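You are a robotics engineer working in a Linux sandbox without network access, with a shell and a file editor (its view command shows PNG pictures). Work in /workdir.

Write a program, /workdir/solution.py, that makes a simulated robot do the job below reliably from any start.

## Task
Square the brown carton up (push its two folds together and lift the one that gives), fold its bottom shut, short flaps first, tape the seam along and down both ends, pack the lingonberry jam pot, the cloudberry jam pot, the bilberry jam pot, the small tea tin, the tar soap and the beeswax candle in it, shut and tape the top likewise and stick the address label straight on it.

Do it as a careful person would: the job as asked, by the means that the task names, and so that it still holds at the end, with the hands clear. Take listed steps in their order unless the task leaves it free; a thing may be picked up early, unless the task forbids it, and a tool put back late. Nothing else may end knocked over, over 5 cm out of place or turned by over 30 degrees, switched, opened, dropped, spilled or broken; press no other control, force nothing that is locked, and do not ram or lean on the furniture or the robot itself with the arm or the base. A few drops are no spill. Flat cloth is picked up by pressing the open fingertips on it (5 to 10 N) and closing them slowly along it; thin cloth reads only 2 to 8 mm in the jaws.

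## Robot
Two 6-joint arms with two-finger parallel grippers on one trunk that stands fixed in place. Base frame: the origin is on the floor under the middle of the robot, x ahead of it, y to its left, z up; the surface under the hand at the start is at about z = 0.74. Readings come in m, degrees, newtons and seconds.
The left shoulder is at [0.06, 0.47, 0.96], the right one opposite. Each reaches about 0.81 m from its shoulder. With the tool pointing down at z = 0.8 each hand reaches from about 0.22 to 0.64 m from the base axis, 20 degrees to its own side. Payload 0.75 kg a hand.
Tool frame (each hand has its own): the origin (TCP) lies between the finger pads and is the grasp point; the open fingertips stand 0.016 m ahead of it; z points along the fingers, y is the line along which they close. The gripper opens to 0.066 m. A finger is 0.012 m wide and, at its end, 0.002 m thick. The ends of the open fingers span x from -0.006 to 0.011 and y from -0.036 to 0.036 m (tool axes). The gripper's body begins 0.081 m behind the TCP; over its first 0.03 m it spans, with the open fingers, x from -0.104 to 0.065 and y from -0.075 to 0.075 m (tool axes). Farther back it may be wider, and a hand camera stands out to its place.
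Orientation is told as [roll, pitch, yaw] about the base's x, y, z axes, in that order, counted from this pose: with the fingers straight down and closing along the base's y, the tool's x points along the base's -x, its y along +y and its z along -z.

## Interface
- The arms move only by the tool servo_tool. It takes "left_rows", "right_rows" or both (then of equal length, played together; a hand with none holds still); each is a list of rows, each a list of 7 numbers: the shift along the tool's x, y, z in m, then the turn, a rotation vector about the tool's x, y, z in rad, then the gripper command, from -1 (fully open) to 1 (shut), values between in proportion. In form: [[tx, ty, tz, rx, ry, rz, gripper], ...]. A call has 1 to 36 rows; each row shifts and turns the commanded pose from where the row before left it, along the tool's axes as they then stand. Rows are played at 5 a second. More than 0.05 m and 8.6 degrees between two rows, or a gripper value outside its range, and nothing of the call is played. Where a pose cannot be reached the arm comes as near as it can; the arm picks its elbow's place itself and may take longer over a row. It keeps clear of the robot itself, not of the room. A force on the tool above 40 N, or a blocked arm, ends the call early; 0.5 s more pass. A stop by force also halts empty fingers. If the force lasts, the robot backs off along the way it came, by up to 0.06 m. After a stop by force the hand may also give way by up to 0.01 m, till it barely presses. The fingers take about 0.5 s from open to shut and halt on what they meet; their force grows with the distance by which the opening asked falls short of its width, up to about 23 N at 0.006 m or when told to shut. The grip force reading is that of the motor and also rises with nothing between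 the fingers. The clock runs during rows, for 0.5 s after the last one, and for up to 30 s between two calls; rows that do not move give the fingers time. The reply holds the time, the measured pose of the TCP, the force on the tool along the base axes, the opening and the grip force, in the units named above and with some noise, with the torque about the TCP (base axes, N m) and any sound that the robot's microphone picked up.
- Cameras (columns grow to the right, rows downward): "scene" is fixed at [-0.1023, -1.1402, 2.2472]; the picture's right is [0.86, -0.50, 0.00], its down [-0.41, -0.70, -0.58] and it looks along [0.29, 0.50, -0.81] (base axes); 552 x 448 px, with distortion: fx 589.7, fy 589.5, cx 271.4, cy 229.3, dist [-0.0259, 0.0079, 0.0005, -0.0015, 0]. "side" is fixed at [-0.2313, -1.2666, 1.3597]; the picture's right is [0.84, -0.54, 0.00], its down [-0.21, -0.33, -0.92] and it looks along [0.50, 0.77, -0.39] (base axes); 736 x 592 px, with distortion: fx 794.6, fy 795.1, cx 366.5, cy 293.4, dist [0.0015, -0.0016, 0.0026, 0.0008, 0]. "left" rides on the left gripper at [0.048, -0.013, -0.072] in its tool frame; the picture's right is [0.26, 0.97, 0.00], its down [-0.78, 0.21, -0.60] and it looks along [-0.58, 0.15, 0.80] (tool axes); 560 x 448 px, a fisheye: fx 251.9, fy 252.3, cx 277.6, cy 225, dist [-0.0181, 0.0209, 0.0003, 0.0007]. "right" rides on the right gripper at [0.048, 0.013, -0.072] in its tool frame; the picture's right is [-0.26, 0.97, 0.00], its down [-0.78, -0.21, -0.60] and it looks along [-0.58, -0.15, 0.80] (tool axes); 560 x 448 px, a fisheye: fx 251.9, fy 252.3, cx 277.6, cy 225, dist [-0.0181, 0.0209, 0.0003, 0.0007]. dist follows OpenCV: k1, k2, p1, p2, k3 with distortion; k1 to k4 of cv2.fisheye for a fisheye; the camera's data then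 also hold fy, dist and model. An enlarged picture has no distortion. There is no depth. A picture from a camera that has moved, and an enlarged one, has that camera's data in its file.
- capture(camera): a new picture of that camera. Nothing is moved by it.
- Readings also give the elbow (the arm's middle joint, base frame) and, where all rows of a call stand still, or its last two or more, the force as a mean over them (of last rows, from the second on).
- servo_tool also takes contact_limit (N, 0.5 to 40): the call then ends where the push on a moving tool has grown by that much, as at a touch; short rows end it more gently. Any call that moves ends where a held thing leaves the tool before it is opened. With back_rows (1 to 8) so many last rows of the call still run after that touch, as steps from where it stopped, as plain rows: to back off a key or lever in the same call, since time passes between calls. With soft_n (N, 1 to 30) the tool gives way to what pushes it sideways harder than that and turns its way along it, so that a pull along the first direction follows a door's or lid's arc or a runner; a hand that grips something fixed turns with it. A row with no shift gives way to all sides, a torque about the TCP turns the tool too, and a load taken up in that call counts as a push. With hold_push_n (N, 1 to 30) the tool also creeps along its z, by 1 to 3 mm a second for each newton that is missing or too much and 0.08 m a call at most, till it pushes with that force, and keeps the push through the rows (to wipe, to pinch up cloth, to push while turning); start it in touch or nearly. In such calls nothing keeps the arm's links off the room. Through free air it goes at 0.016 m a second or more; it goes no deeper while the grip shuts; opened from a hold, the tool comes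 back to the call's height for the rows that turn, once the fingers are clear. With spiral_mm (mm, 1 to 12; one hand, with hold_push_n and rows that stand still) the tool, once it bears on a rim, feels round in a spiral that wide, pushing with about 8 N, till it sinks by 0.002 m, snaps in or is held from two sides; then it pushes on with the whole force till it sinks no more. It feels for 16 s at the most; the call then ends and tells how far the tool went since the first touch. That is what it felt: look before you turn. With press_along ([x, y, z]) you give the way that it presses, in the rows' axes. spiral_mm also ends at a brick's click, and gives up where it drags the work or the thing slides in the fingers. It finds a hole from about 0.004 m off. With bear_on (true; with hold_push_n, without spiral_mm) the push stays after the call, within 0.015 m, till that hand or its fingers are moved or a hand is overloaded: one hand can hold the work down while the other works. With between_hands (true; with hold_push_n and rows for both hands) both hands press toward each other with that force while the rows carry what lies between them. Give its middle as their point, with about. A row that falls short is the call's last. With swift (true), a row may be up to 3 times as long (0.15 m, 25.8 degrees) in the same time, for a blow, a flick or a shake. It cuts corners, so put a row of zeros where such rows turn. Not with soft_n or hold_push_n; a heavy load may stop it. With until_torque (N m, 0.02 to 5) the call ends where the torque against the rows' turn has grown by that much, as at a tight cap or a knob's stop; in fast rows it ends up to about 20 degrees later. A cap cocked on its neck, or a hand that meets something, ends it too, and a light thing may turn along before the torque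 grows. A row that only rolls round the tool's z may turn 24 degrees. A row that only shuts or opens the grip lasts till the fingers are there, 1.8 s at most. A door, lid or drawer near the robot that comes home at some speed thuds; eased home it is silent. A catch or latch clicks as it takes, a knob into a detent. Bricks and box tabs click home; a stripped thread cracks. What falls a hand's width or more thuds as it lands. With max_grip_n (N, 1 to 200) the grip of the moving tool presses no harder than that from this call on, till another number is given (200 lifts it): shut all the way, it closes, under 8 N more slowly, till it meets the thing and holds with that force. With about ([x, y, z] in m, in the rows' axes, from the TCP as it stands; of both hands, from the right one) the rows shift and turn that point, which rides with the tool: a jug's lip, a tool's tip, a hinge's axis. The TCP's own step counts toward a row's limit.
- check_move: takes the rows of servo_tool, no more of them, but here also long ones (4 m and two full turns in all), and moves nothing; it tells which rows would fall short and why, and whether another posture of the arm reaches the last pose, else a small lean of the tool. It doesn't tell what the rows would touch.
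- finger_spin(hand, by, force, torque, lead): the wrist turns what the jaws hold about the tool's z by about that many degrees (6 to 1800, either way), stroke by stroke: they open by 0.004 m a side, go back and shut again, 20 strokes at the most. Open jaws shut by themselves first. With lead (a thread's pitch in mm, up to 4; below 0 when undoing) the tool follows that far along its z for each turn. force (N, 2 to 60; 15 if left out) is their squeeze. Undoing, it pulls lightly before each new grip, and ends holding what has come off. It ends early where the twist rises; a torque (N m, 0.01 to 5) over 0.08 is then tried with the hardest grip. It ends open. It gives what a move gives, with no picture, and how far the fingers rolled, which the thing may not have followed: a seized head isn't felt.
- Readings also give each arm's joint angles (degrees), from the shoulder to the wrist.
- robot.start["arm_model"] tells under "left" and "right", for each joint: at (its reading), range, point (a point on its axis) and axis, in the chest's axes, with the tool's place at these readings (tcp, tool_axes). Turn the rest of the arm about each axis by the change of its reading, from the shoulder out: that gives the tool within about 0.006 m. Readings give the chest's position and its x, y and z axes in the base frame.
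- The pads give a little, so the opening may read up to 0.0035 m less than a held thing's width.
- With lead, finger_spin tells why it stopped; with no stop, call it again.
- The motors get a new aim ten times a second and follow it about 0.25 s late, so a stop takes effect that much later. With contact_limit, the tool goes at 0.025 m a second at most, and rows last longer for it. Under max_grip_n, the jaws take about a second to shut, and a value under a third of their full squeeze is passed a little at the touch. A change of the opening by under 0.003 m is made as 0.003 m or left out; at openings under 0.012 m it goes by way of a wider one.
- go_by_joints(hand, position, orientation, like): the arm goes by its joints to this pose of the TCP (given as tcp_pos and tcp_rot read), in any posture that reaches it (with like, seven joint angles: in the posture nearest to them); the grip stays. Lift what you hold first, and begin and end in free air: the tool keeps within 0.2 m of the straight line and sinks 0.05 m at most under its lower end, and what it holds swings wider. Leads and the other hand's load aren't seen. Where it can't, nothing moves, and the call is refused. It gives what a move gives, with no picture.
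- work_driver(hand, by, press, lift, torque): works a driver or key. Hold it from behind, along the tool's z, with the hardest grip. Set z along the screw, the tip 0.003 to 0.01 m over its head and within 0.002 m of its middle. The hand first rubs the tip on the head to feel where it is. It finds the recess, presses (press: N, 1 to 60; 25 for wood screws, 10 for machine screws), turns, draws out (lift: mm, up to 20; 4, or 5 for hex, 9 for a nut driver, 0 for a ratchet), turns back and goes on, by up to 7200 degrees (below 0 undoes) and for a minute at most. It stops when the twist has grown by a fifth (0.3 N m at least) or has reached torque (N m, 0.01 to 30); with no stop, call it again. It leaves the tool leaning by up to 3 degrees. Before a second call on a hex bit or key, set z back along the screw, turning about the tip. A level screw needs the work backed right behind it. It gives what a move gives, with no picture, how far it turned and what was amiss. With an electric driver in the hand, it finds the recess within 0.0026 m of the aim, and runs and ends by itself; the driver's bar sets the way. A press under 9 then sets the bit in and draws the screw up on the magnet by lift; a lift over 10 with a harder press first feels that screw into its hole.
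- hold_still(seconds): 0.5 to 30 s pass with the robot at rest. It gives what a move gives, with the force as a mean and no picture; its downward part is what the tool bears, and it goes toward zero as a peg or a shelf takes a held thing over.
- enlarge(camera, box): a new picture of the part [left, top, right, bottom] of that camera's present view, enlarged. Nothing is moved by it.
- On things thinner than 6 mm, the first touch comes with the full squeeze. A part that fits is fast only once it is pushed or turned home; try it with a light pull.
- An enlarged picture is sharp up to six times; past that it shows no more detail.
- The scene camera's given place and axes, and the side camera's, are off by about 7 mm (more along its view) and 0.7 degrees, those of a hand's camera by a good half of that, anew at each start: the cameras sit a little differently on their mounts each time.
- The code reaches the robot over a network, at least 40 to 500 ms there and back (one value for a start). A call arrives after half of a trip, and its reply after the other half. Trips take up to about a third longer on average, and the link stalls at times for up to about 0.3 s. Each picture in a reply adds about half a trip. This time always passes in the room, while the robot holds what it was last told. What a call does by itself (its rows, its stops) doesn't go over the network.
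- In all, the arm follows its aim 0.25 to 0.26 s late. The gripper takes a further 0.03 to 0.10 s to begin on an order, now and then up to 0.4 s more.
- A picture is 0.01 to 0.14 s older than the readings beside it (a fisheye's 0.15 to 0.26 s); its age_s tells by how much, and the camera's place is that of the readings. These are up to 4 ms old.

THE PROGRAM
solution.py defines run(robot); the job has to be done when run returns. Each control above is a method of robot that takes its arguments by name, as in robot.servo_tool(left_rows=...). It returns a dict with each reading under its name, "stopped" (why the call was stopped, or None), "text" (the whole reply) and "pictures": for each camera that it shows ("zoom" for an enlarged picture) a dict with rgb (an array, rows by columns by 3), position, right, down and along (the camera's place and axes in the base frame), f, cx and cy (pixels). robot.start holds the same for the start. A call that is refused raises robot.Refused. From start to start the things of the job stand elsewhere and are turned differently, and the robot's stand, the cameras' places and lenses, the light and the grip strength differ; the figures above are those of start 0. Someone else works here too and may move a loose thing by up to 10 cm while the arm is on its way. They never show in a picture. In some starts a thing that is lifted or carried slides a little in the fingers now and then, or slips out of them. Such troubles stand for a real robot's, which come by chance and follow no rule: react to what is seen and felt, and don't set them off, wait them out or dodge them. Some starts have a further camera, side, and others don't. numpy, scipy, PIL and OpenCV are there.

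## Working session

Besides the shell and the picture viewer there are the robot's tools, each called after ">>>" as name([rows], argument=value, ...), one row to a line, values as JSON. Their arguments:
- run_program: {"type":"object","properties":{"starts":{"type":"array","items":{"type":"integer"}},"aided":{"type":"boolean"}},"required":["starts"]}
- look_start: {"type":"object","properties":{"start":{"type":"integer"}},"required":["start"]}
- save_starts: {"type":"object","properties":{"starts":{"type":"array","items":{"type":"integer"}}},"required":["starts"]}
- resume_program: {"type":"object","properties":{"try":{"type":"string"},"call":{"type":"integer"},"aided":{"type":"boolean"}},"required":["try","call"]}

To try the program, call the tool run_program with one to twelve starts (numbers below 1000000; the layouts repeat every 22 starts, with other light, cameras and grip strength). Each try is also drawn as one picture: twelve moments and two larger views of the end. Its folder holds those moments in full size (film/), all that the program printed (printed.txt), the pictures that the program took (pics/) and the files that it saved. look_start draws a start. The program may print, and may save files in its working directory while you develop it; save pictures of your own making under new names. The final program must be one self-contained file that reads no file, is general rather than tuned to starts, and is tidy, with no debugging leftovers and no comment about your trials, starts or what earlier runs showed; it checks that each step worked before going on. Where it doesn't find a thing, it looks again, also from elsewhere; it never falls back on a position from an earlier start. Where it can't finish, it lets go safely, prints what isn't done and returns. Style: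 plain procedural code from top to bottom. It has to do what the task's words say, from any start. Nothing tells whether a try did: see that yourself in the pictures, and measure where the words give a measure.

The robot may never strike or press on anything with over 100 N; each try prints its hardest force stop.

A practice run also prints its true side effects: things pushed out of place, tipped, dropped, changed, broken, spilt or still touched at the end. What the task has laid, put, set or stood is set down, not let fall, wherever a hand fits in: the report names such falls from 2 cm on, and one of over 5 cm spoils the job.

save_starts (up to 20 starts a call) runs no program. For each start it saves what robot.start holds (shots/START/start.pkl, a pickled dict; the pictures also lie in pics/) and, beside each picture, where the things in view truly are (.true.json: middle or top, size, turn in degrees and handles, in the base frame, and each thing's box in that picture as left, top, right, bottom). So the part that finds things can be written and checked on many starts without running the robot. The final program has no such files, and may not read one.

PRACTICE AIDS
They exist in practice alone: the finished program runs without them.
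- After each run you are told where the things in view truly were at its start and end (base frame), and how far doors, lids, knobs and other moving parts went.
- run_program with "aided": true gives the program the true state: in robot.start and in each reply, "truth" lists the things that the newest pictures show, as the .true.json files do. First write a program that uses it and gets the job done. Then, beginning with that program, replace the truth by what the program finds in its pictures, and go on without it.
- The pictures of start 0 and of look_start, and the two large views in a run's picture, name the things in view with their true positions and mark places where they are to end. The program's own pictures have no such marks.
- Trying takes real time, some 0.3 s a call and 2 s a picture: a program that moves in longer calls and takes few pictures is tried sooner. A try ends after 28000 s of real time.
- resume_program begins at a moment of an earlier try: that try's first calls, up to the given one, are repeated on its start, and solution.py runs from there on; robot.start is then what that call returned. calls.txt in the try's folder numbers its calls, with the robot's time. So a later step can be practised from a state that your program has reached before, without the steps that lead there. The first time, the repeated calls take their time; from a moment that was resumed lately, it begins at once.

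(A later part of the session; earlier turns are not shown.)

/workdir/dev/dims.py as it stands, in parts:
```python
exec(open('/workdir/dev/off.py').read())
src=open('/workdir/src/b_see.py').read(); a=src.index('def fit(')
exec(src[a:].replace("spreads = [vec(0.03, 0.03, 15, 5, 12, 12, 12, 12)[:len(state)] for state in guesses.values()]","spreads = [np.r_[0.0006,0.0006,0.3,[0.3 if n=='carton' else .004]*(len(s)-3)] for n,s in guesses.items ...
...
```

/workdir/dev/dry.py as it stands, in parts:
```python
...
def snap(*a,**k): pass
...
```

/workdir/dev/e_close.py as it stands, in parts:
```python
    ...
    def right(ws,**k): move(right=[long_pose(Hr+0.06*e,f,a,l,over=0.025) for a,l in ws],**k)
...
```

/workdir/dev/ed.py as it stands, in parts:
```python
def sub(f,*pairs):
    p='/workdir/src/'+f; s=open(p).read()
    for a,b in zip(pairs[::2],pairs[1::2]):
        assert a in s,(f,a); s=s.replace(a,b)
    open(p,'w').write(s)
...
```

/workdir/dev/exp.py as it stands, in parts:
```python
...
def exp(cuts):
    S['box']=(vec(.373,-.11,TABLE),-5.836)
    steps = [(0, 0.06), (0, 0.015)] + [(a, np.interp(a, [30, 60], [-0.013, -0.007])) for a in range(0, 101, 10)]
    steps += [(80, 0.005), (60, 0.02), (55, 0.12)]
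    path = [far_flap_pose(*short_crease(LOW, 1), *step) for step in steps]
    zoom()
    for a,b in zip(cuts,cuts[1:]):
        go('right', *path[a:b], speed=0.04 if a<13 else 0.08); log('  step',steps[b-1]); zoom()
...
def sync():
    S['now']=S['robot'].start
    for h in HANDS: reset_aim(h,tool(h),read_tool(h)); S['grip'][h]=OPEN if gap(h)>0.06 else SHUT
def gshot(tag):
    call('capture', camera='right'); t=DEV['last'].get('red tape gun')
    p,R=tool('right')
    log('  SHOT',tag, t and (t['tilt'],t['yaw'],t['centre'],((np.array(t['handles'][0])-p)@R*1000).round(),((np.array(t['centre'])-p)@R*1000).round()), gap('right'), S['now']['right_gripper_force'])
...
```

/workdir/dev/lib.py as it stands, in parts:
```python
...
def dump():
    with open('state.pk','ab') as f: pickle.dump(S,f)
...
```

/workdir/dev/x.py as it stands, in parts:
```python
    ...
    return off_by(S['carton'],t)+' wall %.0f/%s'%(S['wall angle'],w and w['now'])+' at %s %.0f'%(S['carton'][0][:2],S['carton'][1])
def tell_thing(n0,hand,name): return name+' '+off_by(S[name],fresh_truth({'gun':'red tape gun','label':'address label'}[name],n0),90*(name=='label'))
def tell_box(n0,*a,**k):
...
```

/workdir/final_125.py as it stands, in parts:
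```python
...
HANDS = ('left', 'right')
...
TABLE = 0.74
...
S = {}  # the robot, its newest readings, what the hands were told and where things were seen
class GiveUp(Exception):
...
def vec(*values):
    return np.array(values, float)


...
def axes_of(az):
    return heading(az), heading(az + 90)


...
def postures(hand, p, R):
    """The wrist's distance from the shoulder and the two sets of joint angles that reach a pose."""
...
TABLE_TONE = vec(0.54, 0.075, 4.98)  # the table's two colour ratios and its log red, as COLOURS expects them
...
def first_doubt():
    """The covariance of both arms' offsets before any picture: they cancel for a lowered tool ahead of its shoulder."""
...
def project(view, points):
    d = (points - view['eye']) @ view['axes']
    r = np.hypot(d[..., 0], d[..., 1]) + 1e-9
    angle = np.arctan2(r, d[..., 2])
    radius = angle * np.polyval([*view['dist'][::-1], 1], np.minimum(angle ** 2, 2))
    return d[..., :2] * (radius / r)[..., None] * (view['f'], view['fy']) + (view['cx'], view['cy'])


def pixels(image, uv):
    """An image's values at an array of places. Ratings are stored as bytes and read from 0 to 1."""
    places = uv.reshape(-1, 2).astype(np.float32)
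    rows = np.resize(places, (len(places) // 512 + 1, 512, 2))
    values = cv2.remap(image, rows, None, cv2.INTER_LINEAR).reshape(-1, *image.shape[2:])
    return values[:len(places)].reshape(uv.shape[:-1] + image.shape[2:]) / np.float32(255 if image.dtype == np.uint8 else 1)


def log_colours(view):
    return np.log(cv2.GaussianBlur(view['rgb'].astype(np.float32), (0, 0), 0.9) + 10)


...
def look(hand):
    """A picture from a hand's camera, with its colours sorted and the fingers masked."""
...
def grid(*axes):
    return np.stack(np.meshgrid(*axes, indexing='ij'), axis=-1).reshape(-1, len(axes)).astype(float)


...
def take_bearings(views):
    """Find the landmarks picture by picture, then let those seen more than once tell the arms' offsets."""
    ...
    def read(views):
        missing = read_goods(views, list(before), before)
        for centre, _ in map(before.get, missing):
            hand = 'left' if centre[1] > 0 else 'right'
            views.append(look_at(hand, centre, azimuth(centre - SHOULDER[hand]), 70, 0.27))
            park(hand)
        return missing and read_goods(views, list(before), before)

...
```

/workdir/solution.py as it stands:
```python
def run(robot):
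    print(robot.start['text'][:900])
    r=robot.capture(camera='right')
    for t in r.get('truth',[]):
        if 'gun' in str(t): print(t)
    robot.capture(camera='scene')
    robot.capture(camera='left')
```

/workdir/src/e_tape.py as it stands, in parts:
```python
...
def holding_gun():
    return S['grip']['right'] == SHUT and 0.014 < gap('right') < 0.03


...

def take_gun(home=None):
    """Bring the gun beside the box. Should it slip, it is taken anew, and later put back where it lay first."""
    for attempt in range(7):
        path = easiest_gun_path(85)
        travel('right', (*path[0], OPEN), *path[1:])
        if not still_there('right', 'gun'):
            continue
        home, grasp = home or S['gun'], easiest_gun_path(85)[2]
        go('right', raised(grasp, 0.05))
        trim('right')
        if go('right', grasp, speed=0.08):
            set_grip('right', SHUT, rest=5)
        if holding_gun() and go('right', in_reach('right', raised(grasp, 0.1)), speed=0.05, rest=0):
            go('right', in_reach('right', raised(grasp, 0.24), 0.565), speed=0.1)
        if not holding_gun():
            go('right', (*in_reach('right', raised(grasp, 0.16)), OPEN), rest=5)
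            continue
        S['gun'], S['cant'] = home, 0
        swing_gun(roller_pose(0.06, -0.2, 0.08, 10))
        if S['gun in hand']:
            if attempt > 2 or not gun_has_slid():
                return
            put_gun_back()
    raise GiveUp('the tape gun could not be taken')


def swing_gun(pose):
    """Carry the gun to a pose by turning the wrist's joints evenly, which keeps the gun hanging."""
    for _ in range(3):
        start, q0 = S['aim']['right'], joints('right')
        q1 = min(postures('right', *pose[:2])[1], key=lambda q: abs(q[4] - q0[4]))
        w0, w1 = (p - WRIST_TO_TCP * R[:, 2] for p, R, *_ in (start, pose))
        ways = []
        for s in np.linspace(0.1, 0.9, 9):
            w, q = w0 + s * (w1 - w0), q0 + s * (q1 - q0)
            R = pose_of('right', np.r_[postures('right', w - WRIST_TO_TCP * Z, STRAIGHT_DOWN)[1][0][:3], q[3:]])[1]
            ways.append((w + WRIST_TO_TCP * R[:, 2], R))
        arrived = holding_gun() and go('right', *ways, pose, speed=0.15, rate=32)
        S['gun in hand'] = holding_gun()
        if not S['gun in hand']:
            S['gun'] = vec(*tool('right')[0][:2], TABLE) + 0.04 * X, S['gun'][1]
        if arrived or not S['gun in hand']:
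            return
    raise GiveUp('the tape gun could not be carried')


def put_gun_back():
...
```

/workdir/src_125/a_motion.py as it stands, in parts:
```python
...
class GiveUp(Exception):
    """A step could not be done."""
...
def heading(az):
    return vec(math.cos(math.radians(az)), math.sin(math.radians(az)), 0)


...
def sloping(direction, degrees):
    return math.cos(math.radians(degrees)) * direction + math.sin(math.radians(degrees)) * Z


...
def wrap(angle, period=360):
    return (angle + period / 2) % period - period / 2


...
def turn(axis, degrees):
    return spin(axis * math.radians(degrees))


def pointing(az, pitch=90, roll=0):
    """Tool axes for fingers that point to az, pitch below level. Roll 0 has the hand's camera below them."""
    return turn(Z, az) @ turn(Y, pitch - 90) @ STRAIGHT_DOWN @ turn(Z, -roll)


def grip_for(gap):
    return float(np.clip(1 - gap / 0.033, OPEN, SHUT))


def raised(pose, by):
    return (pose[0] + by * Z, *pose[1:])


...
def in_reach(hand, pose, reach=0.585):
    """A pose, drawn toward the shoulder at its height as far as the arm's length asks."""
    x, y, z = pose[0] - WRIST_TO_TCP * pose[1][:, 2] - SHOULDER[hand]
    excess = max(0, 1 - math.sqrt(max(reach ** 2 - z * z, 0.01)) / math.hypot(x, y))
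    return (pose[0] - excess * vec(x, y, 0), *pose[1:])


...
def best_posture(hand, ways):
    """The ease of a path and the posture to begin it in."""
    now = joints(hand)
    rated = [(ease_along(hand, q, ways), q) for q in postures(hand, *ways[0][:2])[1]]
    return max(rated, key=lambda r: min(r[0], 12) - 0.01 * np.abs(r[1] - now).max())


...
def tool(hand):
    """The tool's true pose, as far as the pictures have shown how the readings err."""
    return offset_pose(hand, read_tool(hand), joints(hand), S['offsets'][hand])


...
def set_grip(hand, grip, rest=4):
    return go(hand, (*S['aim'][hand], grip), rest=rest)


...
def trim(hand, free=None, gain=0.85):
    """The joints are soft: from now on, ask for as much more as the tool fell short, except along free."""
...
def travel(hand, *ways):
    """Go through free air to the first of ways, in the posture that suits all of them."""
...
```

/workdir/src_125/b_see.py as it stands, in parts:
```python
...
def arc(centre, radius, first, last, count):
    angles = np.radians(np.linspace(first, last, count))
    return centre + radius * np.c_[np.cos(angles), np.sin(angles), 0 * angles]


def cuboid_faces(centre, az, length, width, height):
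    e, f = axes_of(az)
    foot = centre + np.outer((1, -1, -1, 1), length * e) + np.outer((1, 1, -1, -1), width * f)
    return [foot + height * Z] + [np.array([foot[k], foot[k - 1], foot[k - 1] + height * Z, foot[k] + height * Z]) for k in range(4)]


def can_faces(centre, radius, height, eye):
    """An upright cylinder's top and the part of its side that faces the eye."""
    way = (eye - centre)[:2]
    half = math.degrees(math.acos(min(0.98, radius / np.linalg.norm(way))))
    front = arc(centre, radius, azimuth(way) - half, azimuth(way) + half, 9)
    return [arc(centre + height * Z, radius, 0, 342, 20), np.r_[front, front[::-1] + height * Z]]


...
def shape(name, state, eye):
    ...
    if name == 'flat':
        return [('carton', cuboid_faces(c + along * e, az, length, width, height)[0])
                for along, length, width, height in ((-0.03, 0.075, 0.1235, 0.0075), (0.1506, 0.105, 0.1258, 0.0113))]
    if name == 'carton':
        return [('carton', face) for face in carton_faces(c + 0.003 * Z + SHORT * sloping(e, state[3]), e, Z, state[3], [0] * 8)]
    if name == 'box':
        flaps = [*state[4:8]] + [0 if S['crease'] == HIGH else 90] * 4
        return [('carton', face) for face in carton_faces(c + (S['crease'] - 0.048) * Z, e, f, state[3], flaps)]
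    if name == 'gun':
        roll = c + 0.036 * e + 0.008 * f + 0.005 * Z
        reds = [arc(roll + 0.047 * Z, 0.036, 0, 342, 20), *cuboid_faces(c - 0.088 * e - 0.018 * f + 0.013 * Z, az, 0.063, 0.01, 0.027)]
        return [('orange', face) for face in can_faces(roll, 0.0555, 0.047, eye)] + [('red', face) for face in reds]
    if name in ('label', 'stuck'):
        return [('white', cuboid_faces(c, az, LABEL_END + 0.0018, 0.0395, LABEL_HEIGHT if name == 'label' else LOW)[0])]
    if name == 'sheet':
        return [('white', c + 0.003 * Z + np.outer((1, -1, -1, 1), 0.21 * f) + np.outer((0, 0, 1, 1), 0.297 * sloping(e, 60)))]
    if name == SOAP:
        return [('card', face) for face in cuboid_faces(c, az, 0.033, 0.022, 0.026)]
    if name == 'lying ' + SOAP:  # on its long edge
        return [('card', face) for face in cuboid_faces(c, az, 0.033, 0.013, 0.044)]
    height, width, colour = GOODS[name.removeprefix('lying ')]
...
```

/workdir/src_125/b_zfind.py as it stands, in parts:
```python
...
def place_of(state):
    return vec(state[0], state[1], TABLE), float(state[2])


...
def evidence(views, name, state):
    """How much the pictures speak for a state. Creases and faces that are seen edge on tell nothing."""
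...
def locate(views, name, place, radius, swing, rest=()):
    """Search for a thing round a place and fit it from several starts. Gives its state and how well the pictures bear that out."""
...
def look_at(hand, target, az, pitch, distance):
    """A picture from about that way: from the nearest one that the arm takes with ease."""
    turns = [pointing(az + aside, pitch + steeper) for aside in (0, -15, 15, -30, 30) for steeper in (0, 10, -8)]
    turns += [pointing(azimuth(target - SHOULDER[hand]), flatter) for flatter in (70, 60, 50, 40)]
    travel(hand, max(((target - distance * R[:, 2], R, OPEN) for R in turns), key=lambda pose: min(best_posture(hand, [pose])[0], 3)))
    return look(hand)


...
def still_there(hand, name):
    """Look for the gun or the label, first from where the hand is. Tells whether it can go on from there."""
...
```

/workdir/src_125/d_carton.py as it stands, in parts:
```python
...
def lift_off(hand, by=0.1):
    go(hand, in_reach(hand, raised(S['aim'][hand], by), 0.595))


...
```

```bash
cd /workdir && cut -c1-210 runs/127_start163/log.txt
```

```text
====  exp9 236 t461 20:53:46
  SHOT start (91, 11.0, [0.302, -0.33, 1.116], array([  2.,  -1., -19.]), array([ 67., -15.,  49.])) 0.0224 32.8
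[238] t628 exp9:2934 r p [ 0.3   -0.34   1.177] e [-1  2  7] [ 0 -1  1] b [0 0 0] F [ 0 -1  0] gap 22 j [ -1 -28 105  42  90 -59]
  SHOT 0.1 (90, 156.0, [0.305, -0.358, 1.093], array([  3.,  -2., -19.]), array([ 66., -22.,  50.])) 0.0222 33.1
[240] t630 exp9:2934 r p [ 0.325 -0.365  1.152] e [0 3 8] [ 0 -1  1] b [0 0 0] F [-1  0  0] gap 22 j [ -4 -26 106  38  87 -35]
  SHOT 0.2 (85, 149.0, [0.305, -0.377, 1.071], array([  3.,  -4., -21.]), array([ 62., -28.,  51.])) 0.0219 32.8
[242] t631 exp9:2934 r p [ 0.348 -0.391  1.128] e [2 4 8] [ 0 -2  1] b [0 0 0] F [0 0 0] gap 22 j [ -6 -23 107  33  83  -9]
  SHOT 0.30000000000000004 (75, 136.0, [0.31, -0.388, 1.055], array([  1.,  -6., -21.]), array([ 58., -30.,  51.])) 0.0219 33.2
[244] t633 exp9:2934 r p [ 0.367 -0.418  1.104] e [2 4 7] [ 0 -1  1] b [0 0 0] F [-1  0 -3] gap 22 j [ -8 -20 108  29  80  16]
  SHOT 0.4 (64, 120.0, [0.324, -0.395, 1.04], array([ -1.,  -7., -22.]), array([ 52., -32.,  53.])) 0.0219 33.2
[246] t635 exp9:2934 r p [ 0.384 -0.444  1.081] e [3 5 7] [ 0 -1  1] b [0 0 0] F [-3  0 -3] gap 22 j [-10 -17 108  25  76  42]
  SHOT 0.5 (55, 101.0, [0.349, -0.401, 1.026], array([ -3.,  -7., -23.]), array([ 48., -30.,  55.])) 0.0219 32.9
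[248] t637 exp9:2934 r p [ 0.398 -0.472  1.058] e [2 5 5] [ 1 -1  1] b [0 0 0] F [-4  0 -5] gap 22 j [-12 -13 108  21  73  68]
  SHOT 0.6 (47, 82.0, [0.381, -0.415, 1.011], array([ -3.,  -5., -24.]), array([ 46., -27.,  54.])) 0.0219 33.1
[250] t639 exp9:2934 r p [ 0.412 -0.498  1.036] e [1 7 3] [1 0 2] b [0 0 0] F [-5  2 -6] gap 22 j [-13 -10 108  16  70  93]
  SHOT 0.7000000000000001 (43, 61.0, [0.419, -0.438, 0.993], array([ -5.,  -4., -24.]), array([ 44., -23.,  54.])) 0.0219 32.5
[252] t641 exp9:2934 r p [ 0.426 -0.524  1.016] e [2 8 2] [1 0 1] b [0 0 0] F [-8  2 -5] gap 22 j [-14  -6 107  12  66 119]
  SHOT 0.8 (41, 38.0, [0.458, -0.471, 0.976], array([ -5.,  -3., -26.]), array([ 46., -20.,  54.])) 0.0219 32.8
[254] t643 exp9:2934 r p [ 0.439 -0.55   0.999] e [2 9 2] [1 0 1] b [0 0 0] F [-8  3 -6] gap 22 j [-16  -2 106   8  63 144]
  SHOT 0.9 (40, 15.0, [0.492, -0.515, 0.962], array([ -4.,  -3., -26.]), array([ 48., -19.,  52.])) 0.0219 33.2
[256] t644 exp9:2934 r p [ 0.455 -0.576  0.983] e [3 9 2] [1 0 1] b [0 0 0] F [-9  2 -6] gap 22 j [-17   2 104   4  60 170]
  SHOT 1.0 (39, -8.0, [0.519, -0.566, 0.949], array([ -4.,  -2., -27.]), array([ 51., -18.,  49.])) 0.0219 33.0
==== end 257 t644 20:54:06
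```

```bash
cd /workdir && cp final_125.py solution.py && cat > dev/ug.py <<'E'
import json,glob,cv2,numpy as np,pickle,sys
exec('\n\n'.join(open(f).read() for f in sorted(glob.glob('/workdir/src/*.py'))))
def log(*a): print(*a)
np.set_printoptions(precision=3,suppress=True)
CAM=np.array([[-0.26,0.97,0],[-0.78,-0.21,-0.6],[-0.58,-0.15,0.8]]).T; U,_,V=np.linalg.svd(CAM); CAM=U@V
S.update(offsets={h:np.zeros(15) for h in HANDS},doubt=first_doubt(),tone=dict.fromkeys(HANDS,TABLE_TONE))
def load(f):
    global call,joints,read_tool,gap
    d=json.load(open(f+'.json')); d['rgb']=cv2.imread(f+'.png')[...,::-1].copy(); d.setdefault('f',d.get('fx'))
    A=np.array([d[k] for k in ('right','down','along')]).T; R=A@CAM.T; p=np.array(d['position'])-R@vec(.048,.013,-.072)
    call=lambda *a,**k:{'pictures':{'right':d}}; joints=lambda h:postures(h,p,R)[1][0]; read_tool=lambda h:(p,R); gap=lambda h:0.066
    return look('right')
def run_views(run):
    fs=sorted((f[:-4] for f in glob.glob(f'/workdir/runs/{run}/pics/*right.png')),key=lambda p:int(p.split('/')[-1].split('_')[0]))
    vs=[load(f) for f in fs[1:9]]
    spots = grid(np.arange(0.33, 0.62, 0.01), np.arange(-0.75, 0.15, 0.01), [TABLE])
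    r,g,b=np.concatenate([pixels(log_colours(v), project(v, spots))[pixels(v['free'], project(v, spots)) > 0.9] for v in vs]).T
    k=(r - g > 0.25) & (g - b < 0.45 * (r - g)); S['tone']['right']=np.median(np.c_[r - g, g - b, r][k], axis=0)
    vs=[load(f) for f in fs[1:9]]
    return vs,fs
E
cat > /tmp/u1.py <<'E'
exec(open('/workdir/dev/ug.py').read())
vs,fs=run_views('125_start163'); print(take_bearings(vs))
pickle.dump({k:S[k] for k in ('offsets','doubt','tone')},open('/tmp/u163.pk','wb'))
c,az=vec(.314,-.558,TABLE),128; e,f=axes_of(az); out=[]
for n in (408,410,414):
    v=load(f'/workdir/runs/125_start163/pics/{n}_right'); row=[]
    for h in (0.054,):
        a,b=np.meshgrid(np.arange(-.2,.2,.0004),np.arange(.08,-.08,-.0004))
        im=(pixels(v['rgb'],project(v,c+a[...,None]*e+b[...,None]*f+h*Z))*255).astype(np.uint8).copy()
        for x in range(0,1000,50): cv2.line(im,(x,0),(x,400),(0,255,0) if x==500 else (90,90,160),1)
        for y in range(0,400,50): cv2.line(im,(0,y),(1000,y),(0,255,0) if y==200 else (90,90,160),1)
        row.append(im)
    out.append(np.hstack(row))
cv2.imwrite('/tmp/m.png',np.vstack(out)[...,::-1])
E
python3 /tmp/u1.py
```

```text
{'flat': array([  0.452,  -0.204, -69.805]), 'gun': array([  0.509,  -0.581, -14.063]), 'label': array([  0.633,   0.089, -81.536]), 'beeswax candle': array([0.326, 0.128, 0.   ])}
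```

View /tmp/m.png

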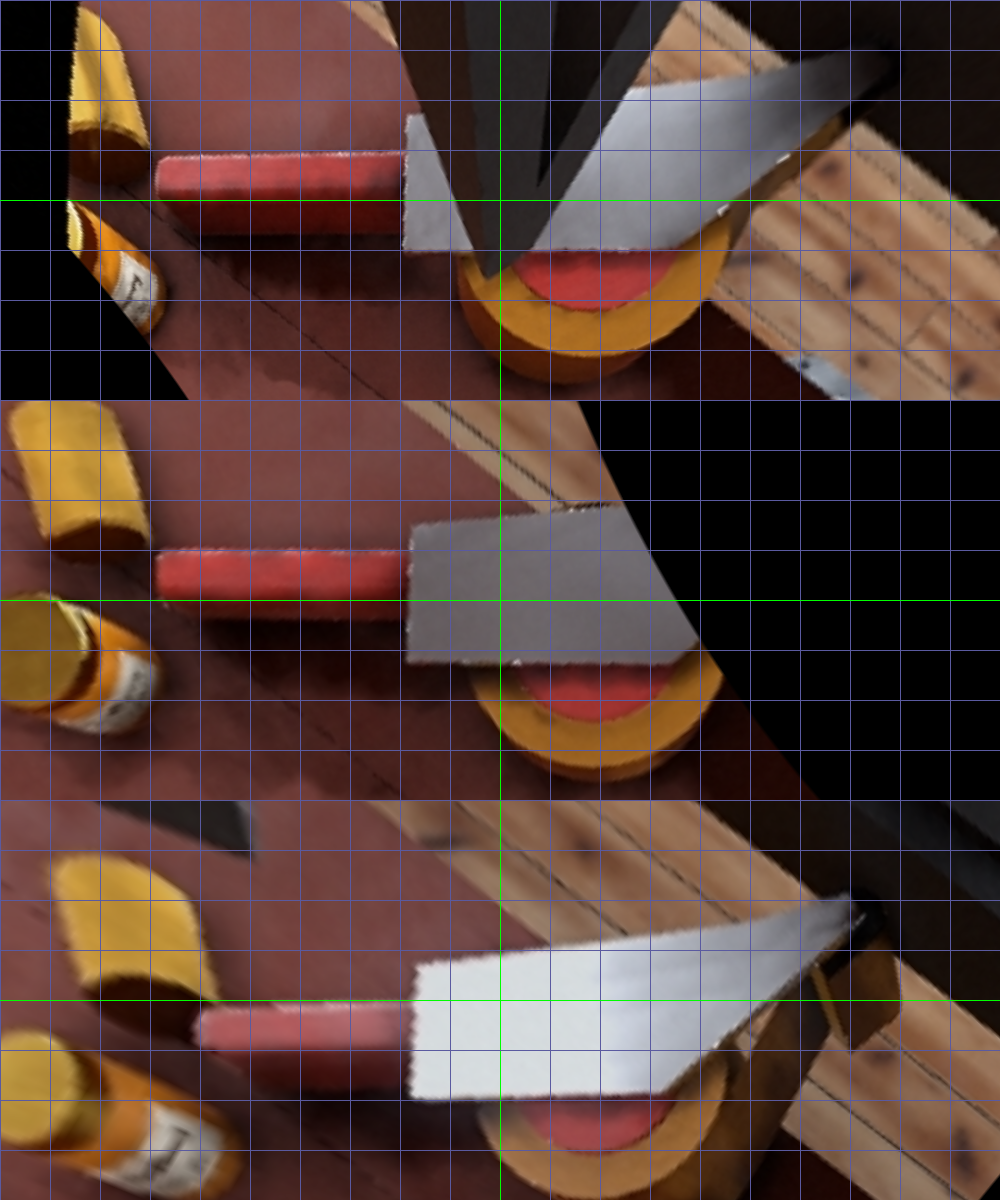

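```bash
cd /workdir && python3 - <<'E'
exec(open('/workdir/dev/ed.py').read())
sub('b_see.py', """    if name == 'gun':
        roll = c + 0.036 * e + 0.008 * f + 0.005 * Z
        reds = [arc(roll + 0.047 * Z, 0.036, 0, 342, 20), *cuboid_faces(c - 0.088 * e - 0.018 * f + 0.013 * Z, az, 0.063, 0.01, 0.027)]
        return [('orange', face) for face in can_faces(roll, 0.0555, 0.047, eye)] + [('red', face) for face in reds]
""", """    if name in ('gun', 'upset gun'):  # on its other face, its side plate hides the roll's hub
        side = f if name == 'gun' else -f
        roll = c + 0.036 * e + 0.008 * side + 0.005 * Z
        plate = c + 0.054 * Z + np.array([(-0.038, 0.021), (0.07, 0.021), (0.152, -0.058), (-0.038, -0.034)]) @ (e, side)
        top = ('red', arc(roll + 0.047 * Z, 0.036, 0, 342, 20)) if name == 'gun' else ('can', plate)
        handle = cuboid_faces(c - 0.088 * e - 0.018 * side + 0.013 * Z, az, 0.063, 0.01, 0.027)
        return [('orange', face) for face in can_faces(roll, 0.0555, 0.047, eye)] + [top] + [('red', face) for face in handle]
""")
sub('e_tape.py', '''def take_gun(home=None):
''', '''def turning_path(home):
    """The way to hang the upset gun up by its handle's end, where it swivels freely, and to lay it in its place end for end."""
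    (c, az), (goal, goal_az), paths = S['upset gun'], home, []
    end, nose = c + turn(Z, az) @ vec(-0.111, 0.0175, 0.024), goal + turn(Z, goal_az) @ vec(0.156, -0.0175, 0.03)
    for roll, swing in grid((0, 180), wrap(goal_az + 180 - az) + vec(0, -360, 360)):
        grip = end, pointing(az, 90, roll)
        over = [((1 - s) * (end + 0.08 * heading(az)) + s * nose + 0.34 * Z, pointing(az + s * swing, 90 + 50 * s, roll)) for s in np.linspace(0, 1, 7)]
        down = [(nose + 0.267 * sloping(-heading(goal_az), a), pointing(goal_az + 180, 95 + a / 2, roll)) for a in range(90, -1, -15)]
        paths.append([in_reach('right', pose) for pose in (raised(grip, 0.16), raised(grip, 0.05), grip, *over, *down)])
    return max(paths, key=lambda path: min(best_posture('right', path)[0], 5))


def turn_gun_over(home):
    for _ in range(3):
        path = turning_path(home)
        travel('right', (*path[0], OPEN), *path[1:])
        if still_there('right', 'upset gun'):
            break
    path = turning_path(home)
    go('right', (*path[1], grip_for(0.05)))
    trim('right')
    if go('right', path[2], speed=0.08):
        set_grip('right', SHUT, rest=5)
    if holding_gun():
        go('right', *path[3:], speed=0.08, rate=25)
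    set_grip('right', OPEN)
    lift_off('right', 0.15)


def find_fallen_gun(home):
    """Find the gun round the hand that has lost it, and see that it lies on the face from which it can be taken."""
    for _ in range(3):
        below = vec(*tool('right')[0][:2], TABLE)
        views = [look_at('right', below - 0.06 * X, az, pitch, 0.29) for az, pitch in ((0, 90), (60, 75), (-60, 75))]
        found = {name: locate(views, name, (below, 0), 0.25, 180) for name in ('gun', 'upset gun')}
        log('   fallen gun', found)
        name = max(found, key=lambda face: found[face][1])
        if found[name][1] < 0.55:
            raise GiveUp('the tape gun has slipped out of sight')
        S[name] = place_of(found[name][0])
        if name == 'gun':
            return
        turn_gun_over(home)
    raise GiveUp('the tape gun lies on its wrong face')


def take_gun(home=None):
''')
sub('e_tape.py', """OPEN), rest=5)
            continue
""", """OPEN), rest=5)
            find_fallen_gun(home)
            continue
""")
sub('e_tape.py', """            S['gun'] = vec(*tool('right')[0][:2], TABLE) + 0.04 * X, S['gun'][1]
""", """            find_fallen_gun(S['gun'])
""")
E
cat > /tmp/u2.py <<'E'
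exec(open('/workdir/dev/ug.py').read())
import time
S.update(pickle.load(open('/tmp/u163.pk','rb')))
L=lambda n:load(f'/workdir/runs/125_start163/pics/{n}_right')
for ns in ((408,410,412),(408,),(410,414)):
    vs=[L(n) for n in ns]
    for name in ('gun','upset gun'):
        t=time.time(); st,su=locate(vs,name,(vec(.43,-.53,TABLE),0),.25,180); print(ns,name,st,round(su,2),round(evidence(vs,name,st),1),round(time.time()-t))
vs,fs=run_views('125_start163')
for sel in ((0,1,2),(2,3,5)):
  for name in ('gun','upset gun'):
    v=[vs[i] for i in sel]; st,su=locate(v,name,(vec(.43,-.53,TABLE),0),.25,180); print(sel,name,st,round(su,2),round(evidence(v,name,st),1))
E
python3 /tmp/u2.py; grep -n -A8 "^def lift_off" src/*.py
```

```text
(408, 410, 412) gun [ 0.263 -0.532  3.481] 0.7 5.3 4
(408, 410, 412) upset gun [  0.315  -0.556 127.69 ] 0.78 32.9 4
(408,) gun [  0.438  -0.725 -54.759] 0.33 2.6 1
(408,) upset gun [  0.314  -0.558 128.073] 0.63 12.5 1
(410, 414) gun [   0.599   -0.629 -110.173] 0.35 -22.6 2
(410, 414) upset gun [  0.32   -0.552 127.162] 0.58 1.2 2
(0, 1, 2) gun [  0.508  -0.582 -14.264] 0.93 44.0
(0, 1, 2) upset gun [  0.332  -0.535 164.909] 0.54 -15.3
(2, 3, 5) gun [  0.509  -0.583 -13.852] 0.91 68.3
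(2, 3, 5) upset gun [  0.337  -0.539 165.191] 0.53 -23.2
src/d_carton.py:18:def lift_off(hand, by=0.1):
src/d_carton.py-19-    go(hand, in_reach(hand, raised(S['aim'][hand], by), 0.595))
src/d_carton.py-20-
src/d_carton.py-21-
src/d_carton.py-22-def feel(hand, pose, direction, first, last):
src/d_carton.py-23-    """Step from a pose along a direction till the hand lags or is pushed back. Tells how far to aim for a bare touch."""
src/d_carton.py-24-    lags, pushes = [], []
src/d_carton.py-25-    for distance in np.arange(first, last, 0.004):
src/d_carton.py-26-        if not go(hand, (pose[0] + distance * direction, *pose[1:]), speed=0.05):
```

```bash
cd /workdir && python3 - <<'E'
exec(open('/workdir/dev/ed.py').read())
sub('e_tape.py', "name = max(found, key=lambda face: found[face][1])", "name = max(found, key=lambda face: evidence(views, face, found[face][0]))")
E
cat >> dev/exp.py <<'E'
def u163():
    S.update(pickle.loads(U163)); sync(); S['gun']=(vec(.509,-.581,TABLE),-14.0); S['box']=(vec(.321,-.125,TABLE),1.0); S['cant']=0
    S['goods'].update({'cloudberry jam pot':(vec(.447,-.691,TABLE),0),'beeswax candle':(vec(.352,-.665,TABLE),0),'lingonberry jam pot':(vec(.636,-.51,TABLE),0),SOAP:(vec(.565,-.721,TABLE),-111)})
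def exp10():
    global go
    u163(); home=S['gun']; _go=go
    def go(hand,*ways,**k):
        if len(ways)!=14: return _go(hand,*ways,**k)
        for a,b in ((0,1),(1,4),(4,7),(7,8),(8,9),(9,10),(10,12),(12,14)):
            ok=_go(hand,*ways[a:b],**k); gshot(b); snap(tool('right')[0]-0.1*Z,0.6,('scene',))
            if not ok: break
        return ok
    find_fallen_gun(home); go=_go
    take_gun(home); put_gun_back()
E
python3 - <<'E'
open('/workdir/dev/exp.py','a').write('U163=%r\n'%open('/tmp/u163.pk','rb').read())
E
python3 dev/mk.py 'exp10' 123_start119 236
```

```text
/workdir/runs/123_start119 236 236
```

>>> resume_program(try="125_start163", call=363, aided=true)

```text
start 163: the program ran to its end; ended at 693 s after 22 calls; force stops 0; side effects: parcel candle on the floor; picture: runs/128_start163/film.png
truly, at the start (base frame, m): brown carton middle [0.448, -0.206, 0.742], turned -69.0 degrees; lingonberry jam pot middle [0.614, -0.046, 0.771], turned -141.0 degrees; brown carton inside top [0.409, -0.222, 0.818], turned -69.0 degrees; cloudberry jam pot middle [0.404, 0.085, 0.771], turned 140.0 degrees; bilberry jam pot middle [0.515, 0.242, 0.771], turned -14.0 degrees; small tea tin middle [0.416, 0.276, 0.774], turned -126.0 degrees; tar soap middle [0.399, -0.024, 0.753], turned -167.0 degrees; beeswax candle middle [0.315, 0.12, 0.769], turned 53.0 degrees; address label middle [0.643, 0.073, 0.815], turned -79.0 degrees; brown carton left bottom flap middle [0.36, -0.208, 0.748], turned to 0.0 degrees (shut 90.0, open 0.0); brown carton left wall middle [0.437, -0.178, 0.748], turned to 2.0 degrees (shut 90.0, open 0.0); brown carton front bottom flap middle [0.367, -0.238, 0.742], turned to 0.0 degrees (shut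 90.0, open 0.0); brown carton left top flap middle [0.514, -0.148, 0.748], turned to 0.0 degrees (shut 90.0, open 0.0); brown carton front top flap middle [0.528, -0.175, 0.742], turned to 0.0 degrees (shut 90.0, open 0.0); brown carton back bottom flap middle [0.422, -0.377, 0.751], turned to 0.0 degrees (shut 90.0, open 0.0); brown carton back wall middle [0.502, -0.346, 0.751], turned to 178.0 degrees (shut 90.0, open 0.0)
truly, at the end (base frame, m): lingonberry jam pot middle [0.636, -0.51, 0.771], turned 99.0 degrees; brown carton inside top [0.324, -0.125, 0.906], turned -179.0 degrees; cloudberry jam pot middle [0.518, -0.639, 0.771], turned 148.0 degrees; bilberry jam pot middle [0.515, 0.242, 0.771], turned -14.0 degrees; small tea tin middle [0.416, 0.276, 0.774], turned -126.0 degrees; tar soap middle [0.565, -0.721, 0.753], turned -111.0 degrees; beeswax candle middle [0.497, -0.825, 0.021], turned -70.0 degrees; address label middle [0.643, 0.073, 0.815], turned -79.0 degrees; red tape gun middle [0.507, -0.572, 0.769], turned -4.0 degrees; brown carton front bottom flap middle [0.323, -0.087, 0.912], turned to 90.3 degrees (shut 90.0, open 0.0); brown carton right bottom flap middle [0.252, -0.128, 0.908], turned to 90.0 degrees (shut 90.0, open 0.0); brown carton left bottom flap middle [0.389, -0.123, 0.908], turned to 90.0 degrees (shut 90.0, open 0.0); brown carton back bottom flap middle [0.318, -0.164, 0.912], turned to 90.2 degrees (shut 90.0, open 0.0); brown carton right wall middle [0.214, -0.127, 0.864], turned to 87.4 degrees (shut 90.0, open 0.0); brown carton left wall middle [0.427, -0.124, 0.864], turned to 87.4 degrees (shut 90.0, open 0.0); brown carton back wall middle [0.318, -0.202, 0.864], turned to 92.6 degrees (shut 90.0, open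 0.0)
truly, parts that move: brown carton left bottom flap turns from 90 (shut) to 0 (open) degrees: 0 at the start, 0 to 90 on the way, 90 at the end; brown carton left wall turns from 90 (shut) to 0 (open) degrees: 2 at the start, 2 to 87.4 on the way, 87.4 at the end; brown carton front bottom flap turns from 90 (shut) to 0 (open) degrees: 0 at the start, 0 to 90.3 on the way, 90.3 at the end; brown carton left top flap turns from 90 (shut) to 0 (open) degrees: 0 at the start, 0 to 0 on the way, 0 at the end; brown carton front top flap turns from 90 (shut) to 0 (open) degrees: 0 at the start, 0 to 0 on the way, 0 at the end; brown carton back bottom flap turns from 90 (shut) to 0 (open) degrees: 0 at the start, 0 to 90.2 on the way, 90.2 at the end; brown carton back wall turns from 90 (shut) to 0 (open) degrees: 178 at the start, 92.6 to 178 on the way, 92.6 at the end; brown carton right bottom flap turns from 90 (shut) to 0 (open) degrees: 90 at the start, 90 to 90 on the way, 90 at the end
```

```bash
cd /workdir && cut -c1-200 runs/128_start163/log.txt
```

```text
====  exp10 236 t461 20:56:55
[237] t637 T look_at:908 r p [ 0.348 -0.508  1.024] e [-3  0 -6] [0 1 0] b [0 0 0] F [-3  0 -4] gap 66 j [-10 -11 109   5  84  -6]
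[239] t639 T look_at:908 r p [ 0.313 -0.573  1.015] e [-1  0 -5] [1 1 0] b [0 0 0] F [ 6 -4  2] gap 66 j [-35 -13 114  20  83 -94]
[241] t642 T look_at:908 r p [ 0.313 -0.443  1.016] e [-1  0 -4] [0 1 0] b [0 0 0] F [7 1 3] gap 66 j [ 14 -22 121 -10  79  80]
   fallen gun {'gun': (array([ 0.396, -0.568, 64.259]), np.float64(0.7709131920258204)), 'upset gun': (array([   0.437,   -0.516, -137.686]), np.float64(0.5075258820632271))}
[243] t652 T take_gun:2006 r p [ 0.383 -0.622  0.916] e [-6  3 -5] [0 1 0] b [0 0 0] F [-6  4  1] gap 66 j [-29   8 108  10  66  87]
   gun [ 0.396 -0.571 60.439] 0.71
  ERR still_there gun -1,+4,+0.4 cpu 0
[245] t654 take_gun:2010 r p [ 0.383 -0.626  0.81 ] e [-1  0 -1] [0 0 0] b [0 0 0] F [1 0 3] gap 66 j [-30  19 116  12  46  88]
[246] t655 take_gun:2012 r p [ 0.385 -0.626  0.768] e [1 0 7] [0 0 0] b [1 0 1] F [-3  1 24] gap 66 j [-30  25 117  13  39  86]
[247] t657 take_gun:2013 r p [ 0.382 -0.626  0.76 ] e [-2  0 -1] [0 0 0] b [1 0 1] F [ 2 -2  1] gap 22 j [-30  27 117  14  38  86]
[248] !! ['heard: thud']
[248] t660 take_gun:2014 r p [ 0.377 -0.622  0.846] e [ -8   4 -15] [1 2 0] b [1 0 1] F [  1   0 -10] gap 22 j [-30  14 114  11  54  89]
[249] t662 take_gun:2015 r p [ 0.381 -0.625  0.984] e [ -3   1 -17] [1 2 0] b [1 0 1] F [  1   0 -10] gap 22 j [-30   4 100  10  80  92]
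[251] t672 swing_gun:2040 r p [ 0.39  -0.351  1.182] e [  5  -4 -15] [-1  3 -1] b [1 0 1] F [ 1  0 -9] gap 20 j [ -9  -7  89  57  98 -92]
   handle 0.32552600238189755
[254] t683 swing_gun:2040 r p [ 0.448 -0.584  0.975] e [-4  0 -6] [0 1 0] b [1 0 1] F [-1  1 -1] gap 20 j [-20   3 103   8  61 170]
[255] t686 put_gun_back:2055 r p [ 0.449 -0.585  0.839] e [-3  0 -2] [0 1 0] b [1 0 1] F [ 2 -1  3] gap 20 j [-19  16 116   9  35 168]
[256] t688 put_gun_back:2057 r p [ 0.452 -0.583  0.768] e [ 0  2 -3] [0 0 1] b [4 0 1] F [0 0 2] gap 19 j [-19  26 117  12  23 164]
[257] t690 put_gun_back:2058 r p [ 0.451 -0.586  0.768] e [-1 -1 -3] [ 0  0 -1] b [4 0 1] F [-1  1  2] gap 66 j [-19  26 117  12  23 165]
[258] t693 lift_off:1440 r p [ 0.45  -0.584  0.908] e [ -2   1 -13] [1 1 0] b [4 0 1] F [ 0  0 -7] gap 66 j [-19   8 110   9  49 170]
==== end 258 t693 20:57:51
```

```bash
cd /workdir && cat > solution.py <<'E'
def run(robot):
    print('\n'.join(l for l in robot.start['text'].split('\n') if not l.startswith(('left','chest'))))
    r=robot.capture(camera='right')
    for t in r.get('truth',[]):
        if 'gun' in str(t): print(t)
    robot.capture(camera='scene')
E
```

```text
(no output)
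```

>>> resume_program(try="125_start163", call=362, aided=true)

```text
start 163: the program ran to its end; ended at 634 s after 2 calls; force stops 0; side effects: parcel gun is still touched; picture: runs/129_start163/film.png
truly, at the start (base frame, m): brown carton middle [0.448, -0.206, 0.742], turned -69.0 degrees; lingonberry jam pot middle [0.614, -0.046, 0.771], turned -141.0 degrees; brown carton inside top [0.409, -0.222, 0.818], turned -69.0 degrees; cloudberry jam pot middle [0.404, 0.085, 0.771], turned 140.0 degrees; bilberry jam pot middle [0.515, 0.242, 0.771], turned -14.0 degrees; small tea tin middle [0.416, 0.276, 0.774], turned -126.0 degrees; tar soap middle [0.399, -0.024, 0.753], turned -167.0 degrees; beeswax candle middle [0.315, 0.12, 0.769], turned 53.0 degrees; address label middle [0.643, 0.073, 0.815], turned -79.0 degrees; brown carton left bottom flap middle [0.36, -0.208, 0.748], turned to 0.0 degrees (shut 90.0, open 0.0); brown carton left wall middle [0.437, -0.178, 0.748], turned to 2.0 degrees (shut 90.0, open 0.0); brown carton front bottom flap middle [0.367, -0.238, 0.742], turned to 0.0 degrees (shut 90.0, open 0.0); brown carton left top flap middle [0.514, -0.148, 0.748], turned to 0.0 degrees (shut 90.0, open 0.0); brown carton front top flap middle [0.528, -0.175, 0.742], turned to 0.0 degrees (shut 90.0, open 0.0); brown carton back bottom flap middle [0.422, -0.377, 0.751], turned to 0.0 degrees (shut 90.0, open 0.0); brown carton back wall middle [0.502, -0.346, 0.751], turned to 178.0 degrees (shut 90.0, open 0.0)
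truly, at the end (base frame, m): lingonberry jam pot middle [0.636, -0.51, 0.771], turned 99.0 degrees; brown carton inside top [0.324, -0.125, 0.906], turned -179.0 degrees; cloudberry jam pot middle [0.447, -0.691, 0.771], turned 170.0 degrees; bilberry jam pot middle [0.515, 0.242, 0.771], turned -14.0 degrees; small tea tin middle [0.416, 0.276, 0.774], turned -126.0 degrees; tar soap middle [0.565, -0.721, 0.753], turned -111.0 degrees; beeswax candle middle [0.352, -0.665, 0.769], turned 53.0 degrees; address label middle [0.643, 0.073, 0.815], turned -79.0 degrees; red tape gun middle [0.431, -0.445, 0.995], turned 53.0 degrees; brown carton front bottom flap middle [0.323, -0.087, 0.912], turned to 90.3 degrees (shut 90.0, open 0.0); brown carton right bottom flap middle [0.252, -0.128, 0.908], turned to 90.0 degrees (shut 90.0, open 0.0); brown carton left bottom flap middle [0.389, -0.123, 0.908], turned to 90.0 degrees (shut 90.0, open 0.0); brown carton back bottom flap middle [0.318, -0.164, 0.912], turned to 90.2 degrees (shut 90.0, open 0.0); brown carton right wall middle [0.214, -0.127, 0.864], turned to 87.4 degrees (shut 90.0, open 0.0); brown carton left wall middle [0.427, -0.124, 0.864], turned to 87.4 degrees (shut 90.0, open 0.0); brown carton back wall middle [0.318, -0.202, 0.864], turned to 92.6 degrees (shut 90.0, open 0.0)
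truly, parts that move: brown carton left bottom flap turns from 90 (shut) to 0 (open) degrees: 0 at the start, 0 to 90 on the way, 90 at the end; brown carton left wall turns from 90 (shut) to 0 (open) degrees: 2 at the start, 2 to 87.4 on the way, 87.4 at the end; brown carton front bottom flap turns from 90 (shut) to 0 (open) degrees: 0 at the start, 0 to 90.3 on the way, 90.3 at the end; brown carton left top flap turns from 90 (shut) to 0 (open) degrees: 0 at the start, 0 to 0 on the way, 0 at the end; brown carton front top flap turns from 90 (shut) to 0 (open) degrees: 0 at the start, 0 to 0 on the way, 0 at the end; brown carton back bottom flap turns from 90 (shut) to 0 (open) degrees: 0 at the start, 0 to 90.2 on the way, 90.2 at the end; brown carton back wall turns from 90 (shut) to 0 (open) degrees: 178 at the start, 92.6 to 178 on the way, 92.6 at the end; brown carton right bottom flap turns from 90 (shut) to 0 (open) degrees: 90 at the start, 90 to 90 on the way, 90 at the end
t: 633.5
right_tcp_pos: [0.4138, -0.5055, 1.034]
right_tcp_rot: [10.9, 21.2, -117.9]
right_force: [-2.1, 1.1, -2.7]
right_ft_torque: [-0.15, 0.34, 0.11]
right_finger_gap: 0.0217
right_gripper_force: 32.8
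right_joint angles: [-15.7, -10.8, 0.0, 110.2, 19.7, 66.0, 98.4]
right_elbow: [0.0621, -0.471, 1.266]
right joints allow a turn about the tool's z of: [70.0, -270.0]
{'name': 'red tape gun', 'centre': [0.431, -0.445, 0.995], 'size': [0.307, 0.125, 0.058], 'yaw': 54.0, 'tilt': 39, 'foot_top_z': [0.869, 1.122], 'handles': [[0.4, -0.513, 1.054]]}
```

```bash
cd /workdir && cat >> dev/exp.py <<'E'
def exp11(x,y,az,watch=True):
    global go, still_there
    u163(); home=S['gun']; _go=go; S['gun in hand']=True
    put_gun_back(); still_there('right','gun')
    def go2(hand,*ways,**k):
        if len(ways)!=14: return _go(hand,*ways,**k)
        for a,b in ((0,1),(1,7),(7,8),(8,10),(10,14)):
            ok=_go(hand,*ways[a:b],**k); gshot(b); snap(tool('right')[0]-0.1*Z,0.6,('scene',))
            if not ok: break
        return ok
    if watch: go=go2
    S['upset gun']=(S['gun'][0]-0.035*heading(S['gun'][1]+90),S['gun'][1]); st=still_there; still_there=lambda *a:True
    turn_gun_over((vec(x,y,TABLE),az)); still_there=st
    find_fallen_gun(home); go=_go; gshot('end')
E
sed -i "s/{'gun':'red tape gun','label'/{'gun':'red tape gun','upset gun':'red tape gun','label'/" dev/x.py
python3 dev/mk.py 'exp11(0.42,-0.42,150)' 123_start119 236
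```

```text
/workdir/runs/123_start119 236 236
```

>>> resume_program(try="125_start163", call=362, aided=true)

```text
start 163: the program ran to its end; ended at 752 s after 64 calls; force stops 0; side effects: none; picture: runs/130_start163/film.png
truly, at the start (base frame, m): brown carton middle [0.448, -0.206, 0.742], turned -69.0 degrees; lingonberry jam pot middle [0.614, -0.046, 0.771], turned -141.0 degrees; brown carton inside top [0.409, -0.222, 0.818], turned -69.0 degrees; cloudberry jam pot middle [0.404, 0.085, 0.771], turned 140.0 degrees; bilberry jam pot middle [0.515, 0.242, 0.771], turned -14.0 degrees; small tea tin middle [0.416, 0.276, 0.774], turned -126.0 degrees; tar soap middle [0.399, -0.024, 0.753], turned -167.0 degrees; beeswax candle middle [0.315, 0.12, 0.769], turned 53.0 degrees; address label middle [0.643, 0.073, 0.815], turned -79.0 degrees; brown carton left bottom flap middle [0.36, -0.208, 0.748], turned to 0.0 degrees (shut 90.0, open 0.0); brown carton left wall middle [0.437, -0.178, 0.748], turned to 2.0 degrees (shut 90.0, open 0.0); brown carton front bottom flap middle [0.367, -0.238, 0.742], turned to 0.0 degrees (shut 90.0, open 0.0); brown carton left top flap middle [0.514, -0.148, 0.748], turned to 0.0 degrees (shut 90.0, open 0.0); brown carton front top flap middle [0.528, -0.175, 0.742], turned to 0.0 degrees (shut 90.0, open 0.0); brown carton back bottom flap middle [0.422, -0.377, 0.751], turned to 0.0 degrees (shut 90.0, open 0.0); brown carton back wall middle [0.502, -0.346, 0.751], turned to 178.0 degrees (shut 90.0, open 0.0)
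truly, at the end (base frame, m): brown carton middle [0.323, -0.048, 0.864], turned -179.0 degrees; lingonberry jam pot middle [0.636, -0.51, 0.771], turned 99.0 degrees; brown carton inside top [0.324, -0.125, 0.906], turned -179.0 degrees; cloudberry jam pot middle [0.447, -0.691, 0.771], turned 170.0 degrees; bilberry jam pot middle [0.515, 0.242, 0.771], turned -14.0 degrees; small tea tin middle [0.416, 0.276, 0.774], turned -126.0 degrees; tar soap middle [0.565, -0.721, 0.753], turned -111.0 degrees; beeswax candle middle [0.352, -0.665, 0.769], turned 53.0 degrees; address label middle [0.643, 0.073, 0.815], turned -79.0 degrees; brown carton front bottom flap middle [0.323, -0.087, 0.912], turned to 90.3 degrees (shut 90.0, open 0.0); brown carton right bottom flap middle [0.252, -0.128, 0.908], turned to 90.0 degrees (shut 90.0, open 0.0); brown carton left bottom flap middle [0.389, -0.123, 0.908], turned to 90.0 degrees (shut 90.0, open 0.0); brown carton back bottom flap middle [0.318, -0.164, 0.912], turned to 90.2 degrees (shut 90.0, open 0.0); brown carton right wall middle [0.214, -0.127, 0.864], turned to 87.4 degrees (shut 90.0, open 0.0); brown carton left wall middle [0.427, -0.124, 0.864], turned to 87.4 degrees (shut 90.0, open 0.0); brown carton back wall middle [0.318, -0.202, 0.864], turned to 92.6 degrees (shut 90.0, open 0.0)
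truly, parts that move: brown carton left bottom flap turns from 90 (shut) to 0 (open) degrees: 0 at the start, 0 to 90 on the way, 90 at the end; brown carton left wall turns from 90 (shut) to 0 (open) degrees: 2 at the start, 2 to 87.4 on the way, 87.4 at the end; brown carton front bottom flap turns from 90 (shut) to 0 (open) degrees: 0 at the start, 0 to 90.3 on the way, 90.3 at the end; brown carton left top flap turns from 90 (shut) to 0 (open) degrees: 0 at the start, 0 to 0 on the way, 0 at the end; brown carton front top flap turns from 90 (shut) to 0 (open) degrees: 0 at the start, 0 to 0 on the way, 0 at the end; brown carton back bottom flap turns from 90 (shut) to 0 (open) degrees: 0 at the start, 0 to 90.2 on the way, 90.2 at the end; brown carton back wall turns from 90 (shut) to 0 (open) degrees: 178 at the start, 92.6 to 178 on the way, 92.6 at the end; brown carton right bottom flap turns from 90 (shut) to 0 (open) degrees: 90 at the start, 90 to 90 on the way, 90 at the end
```

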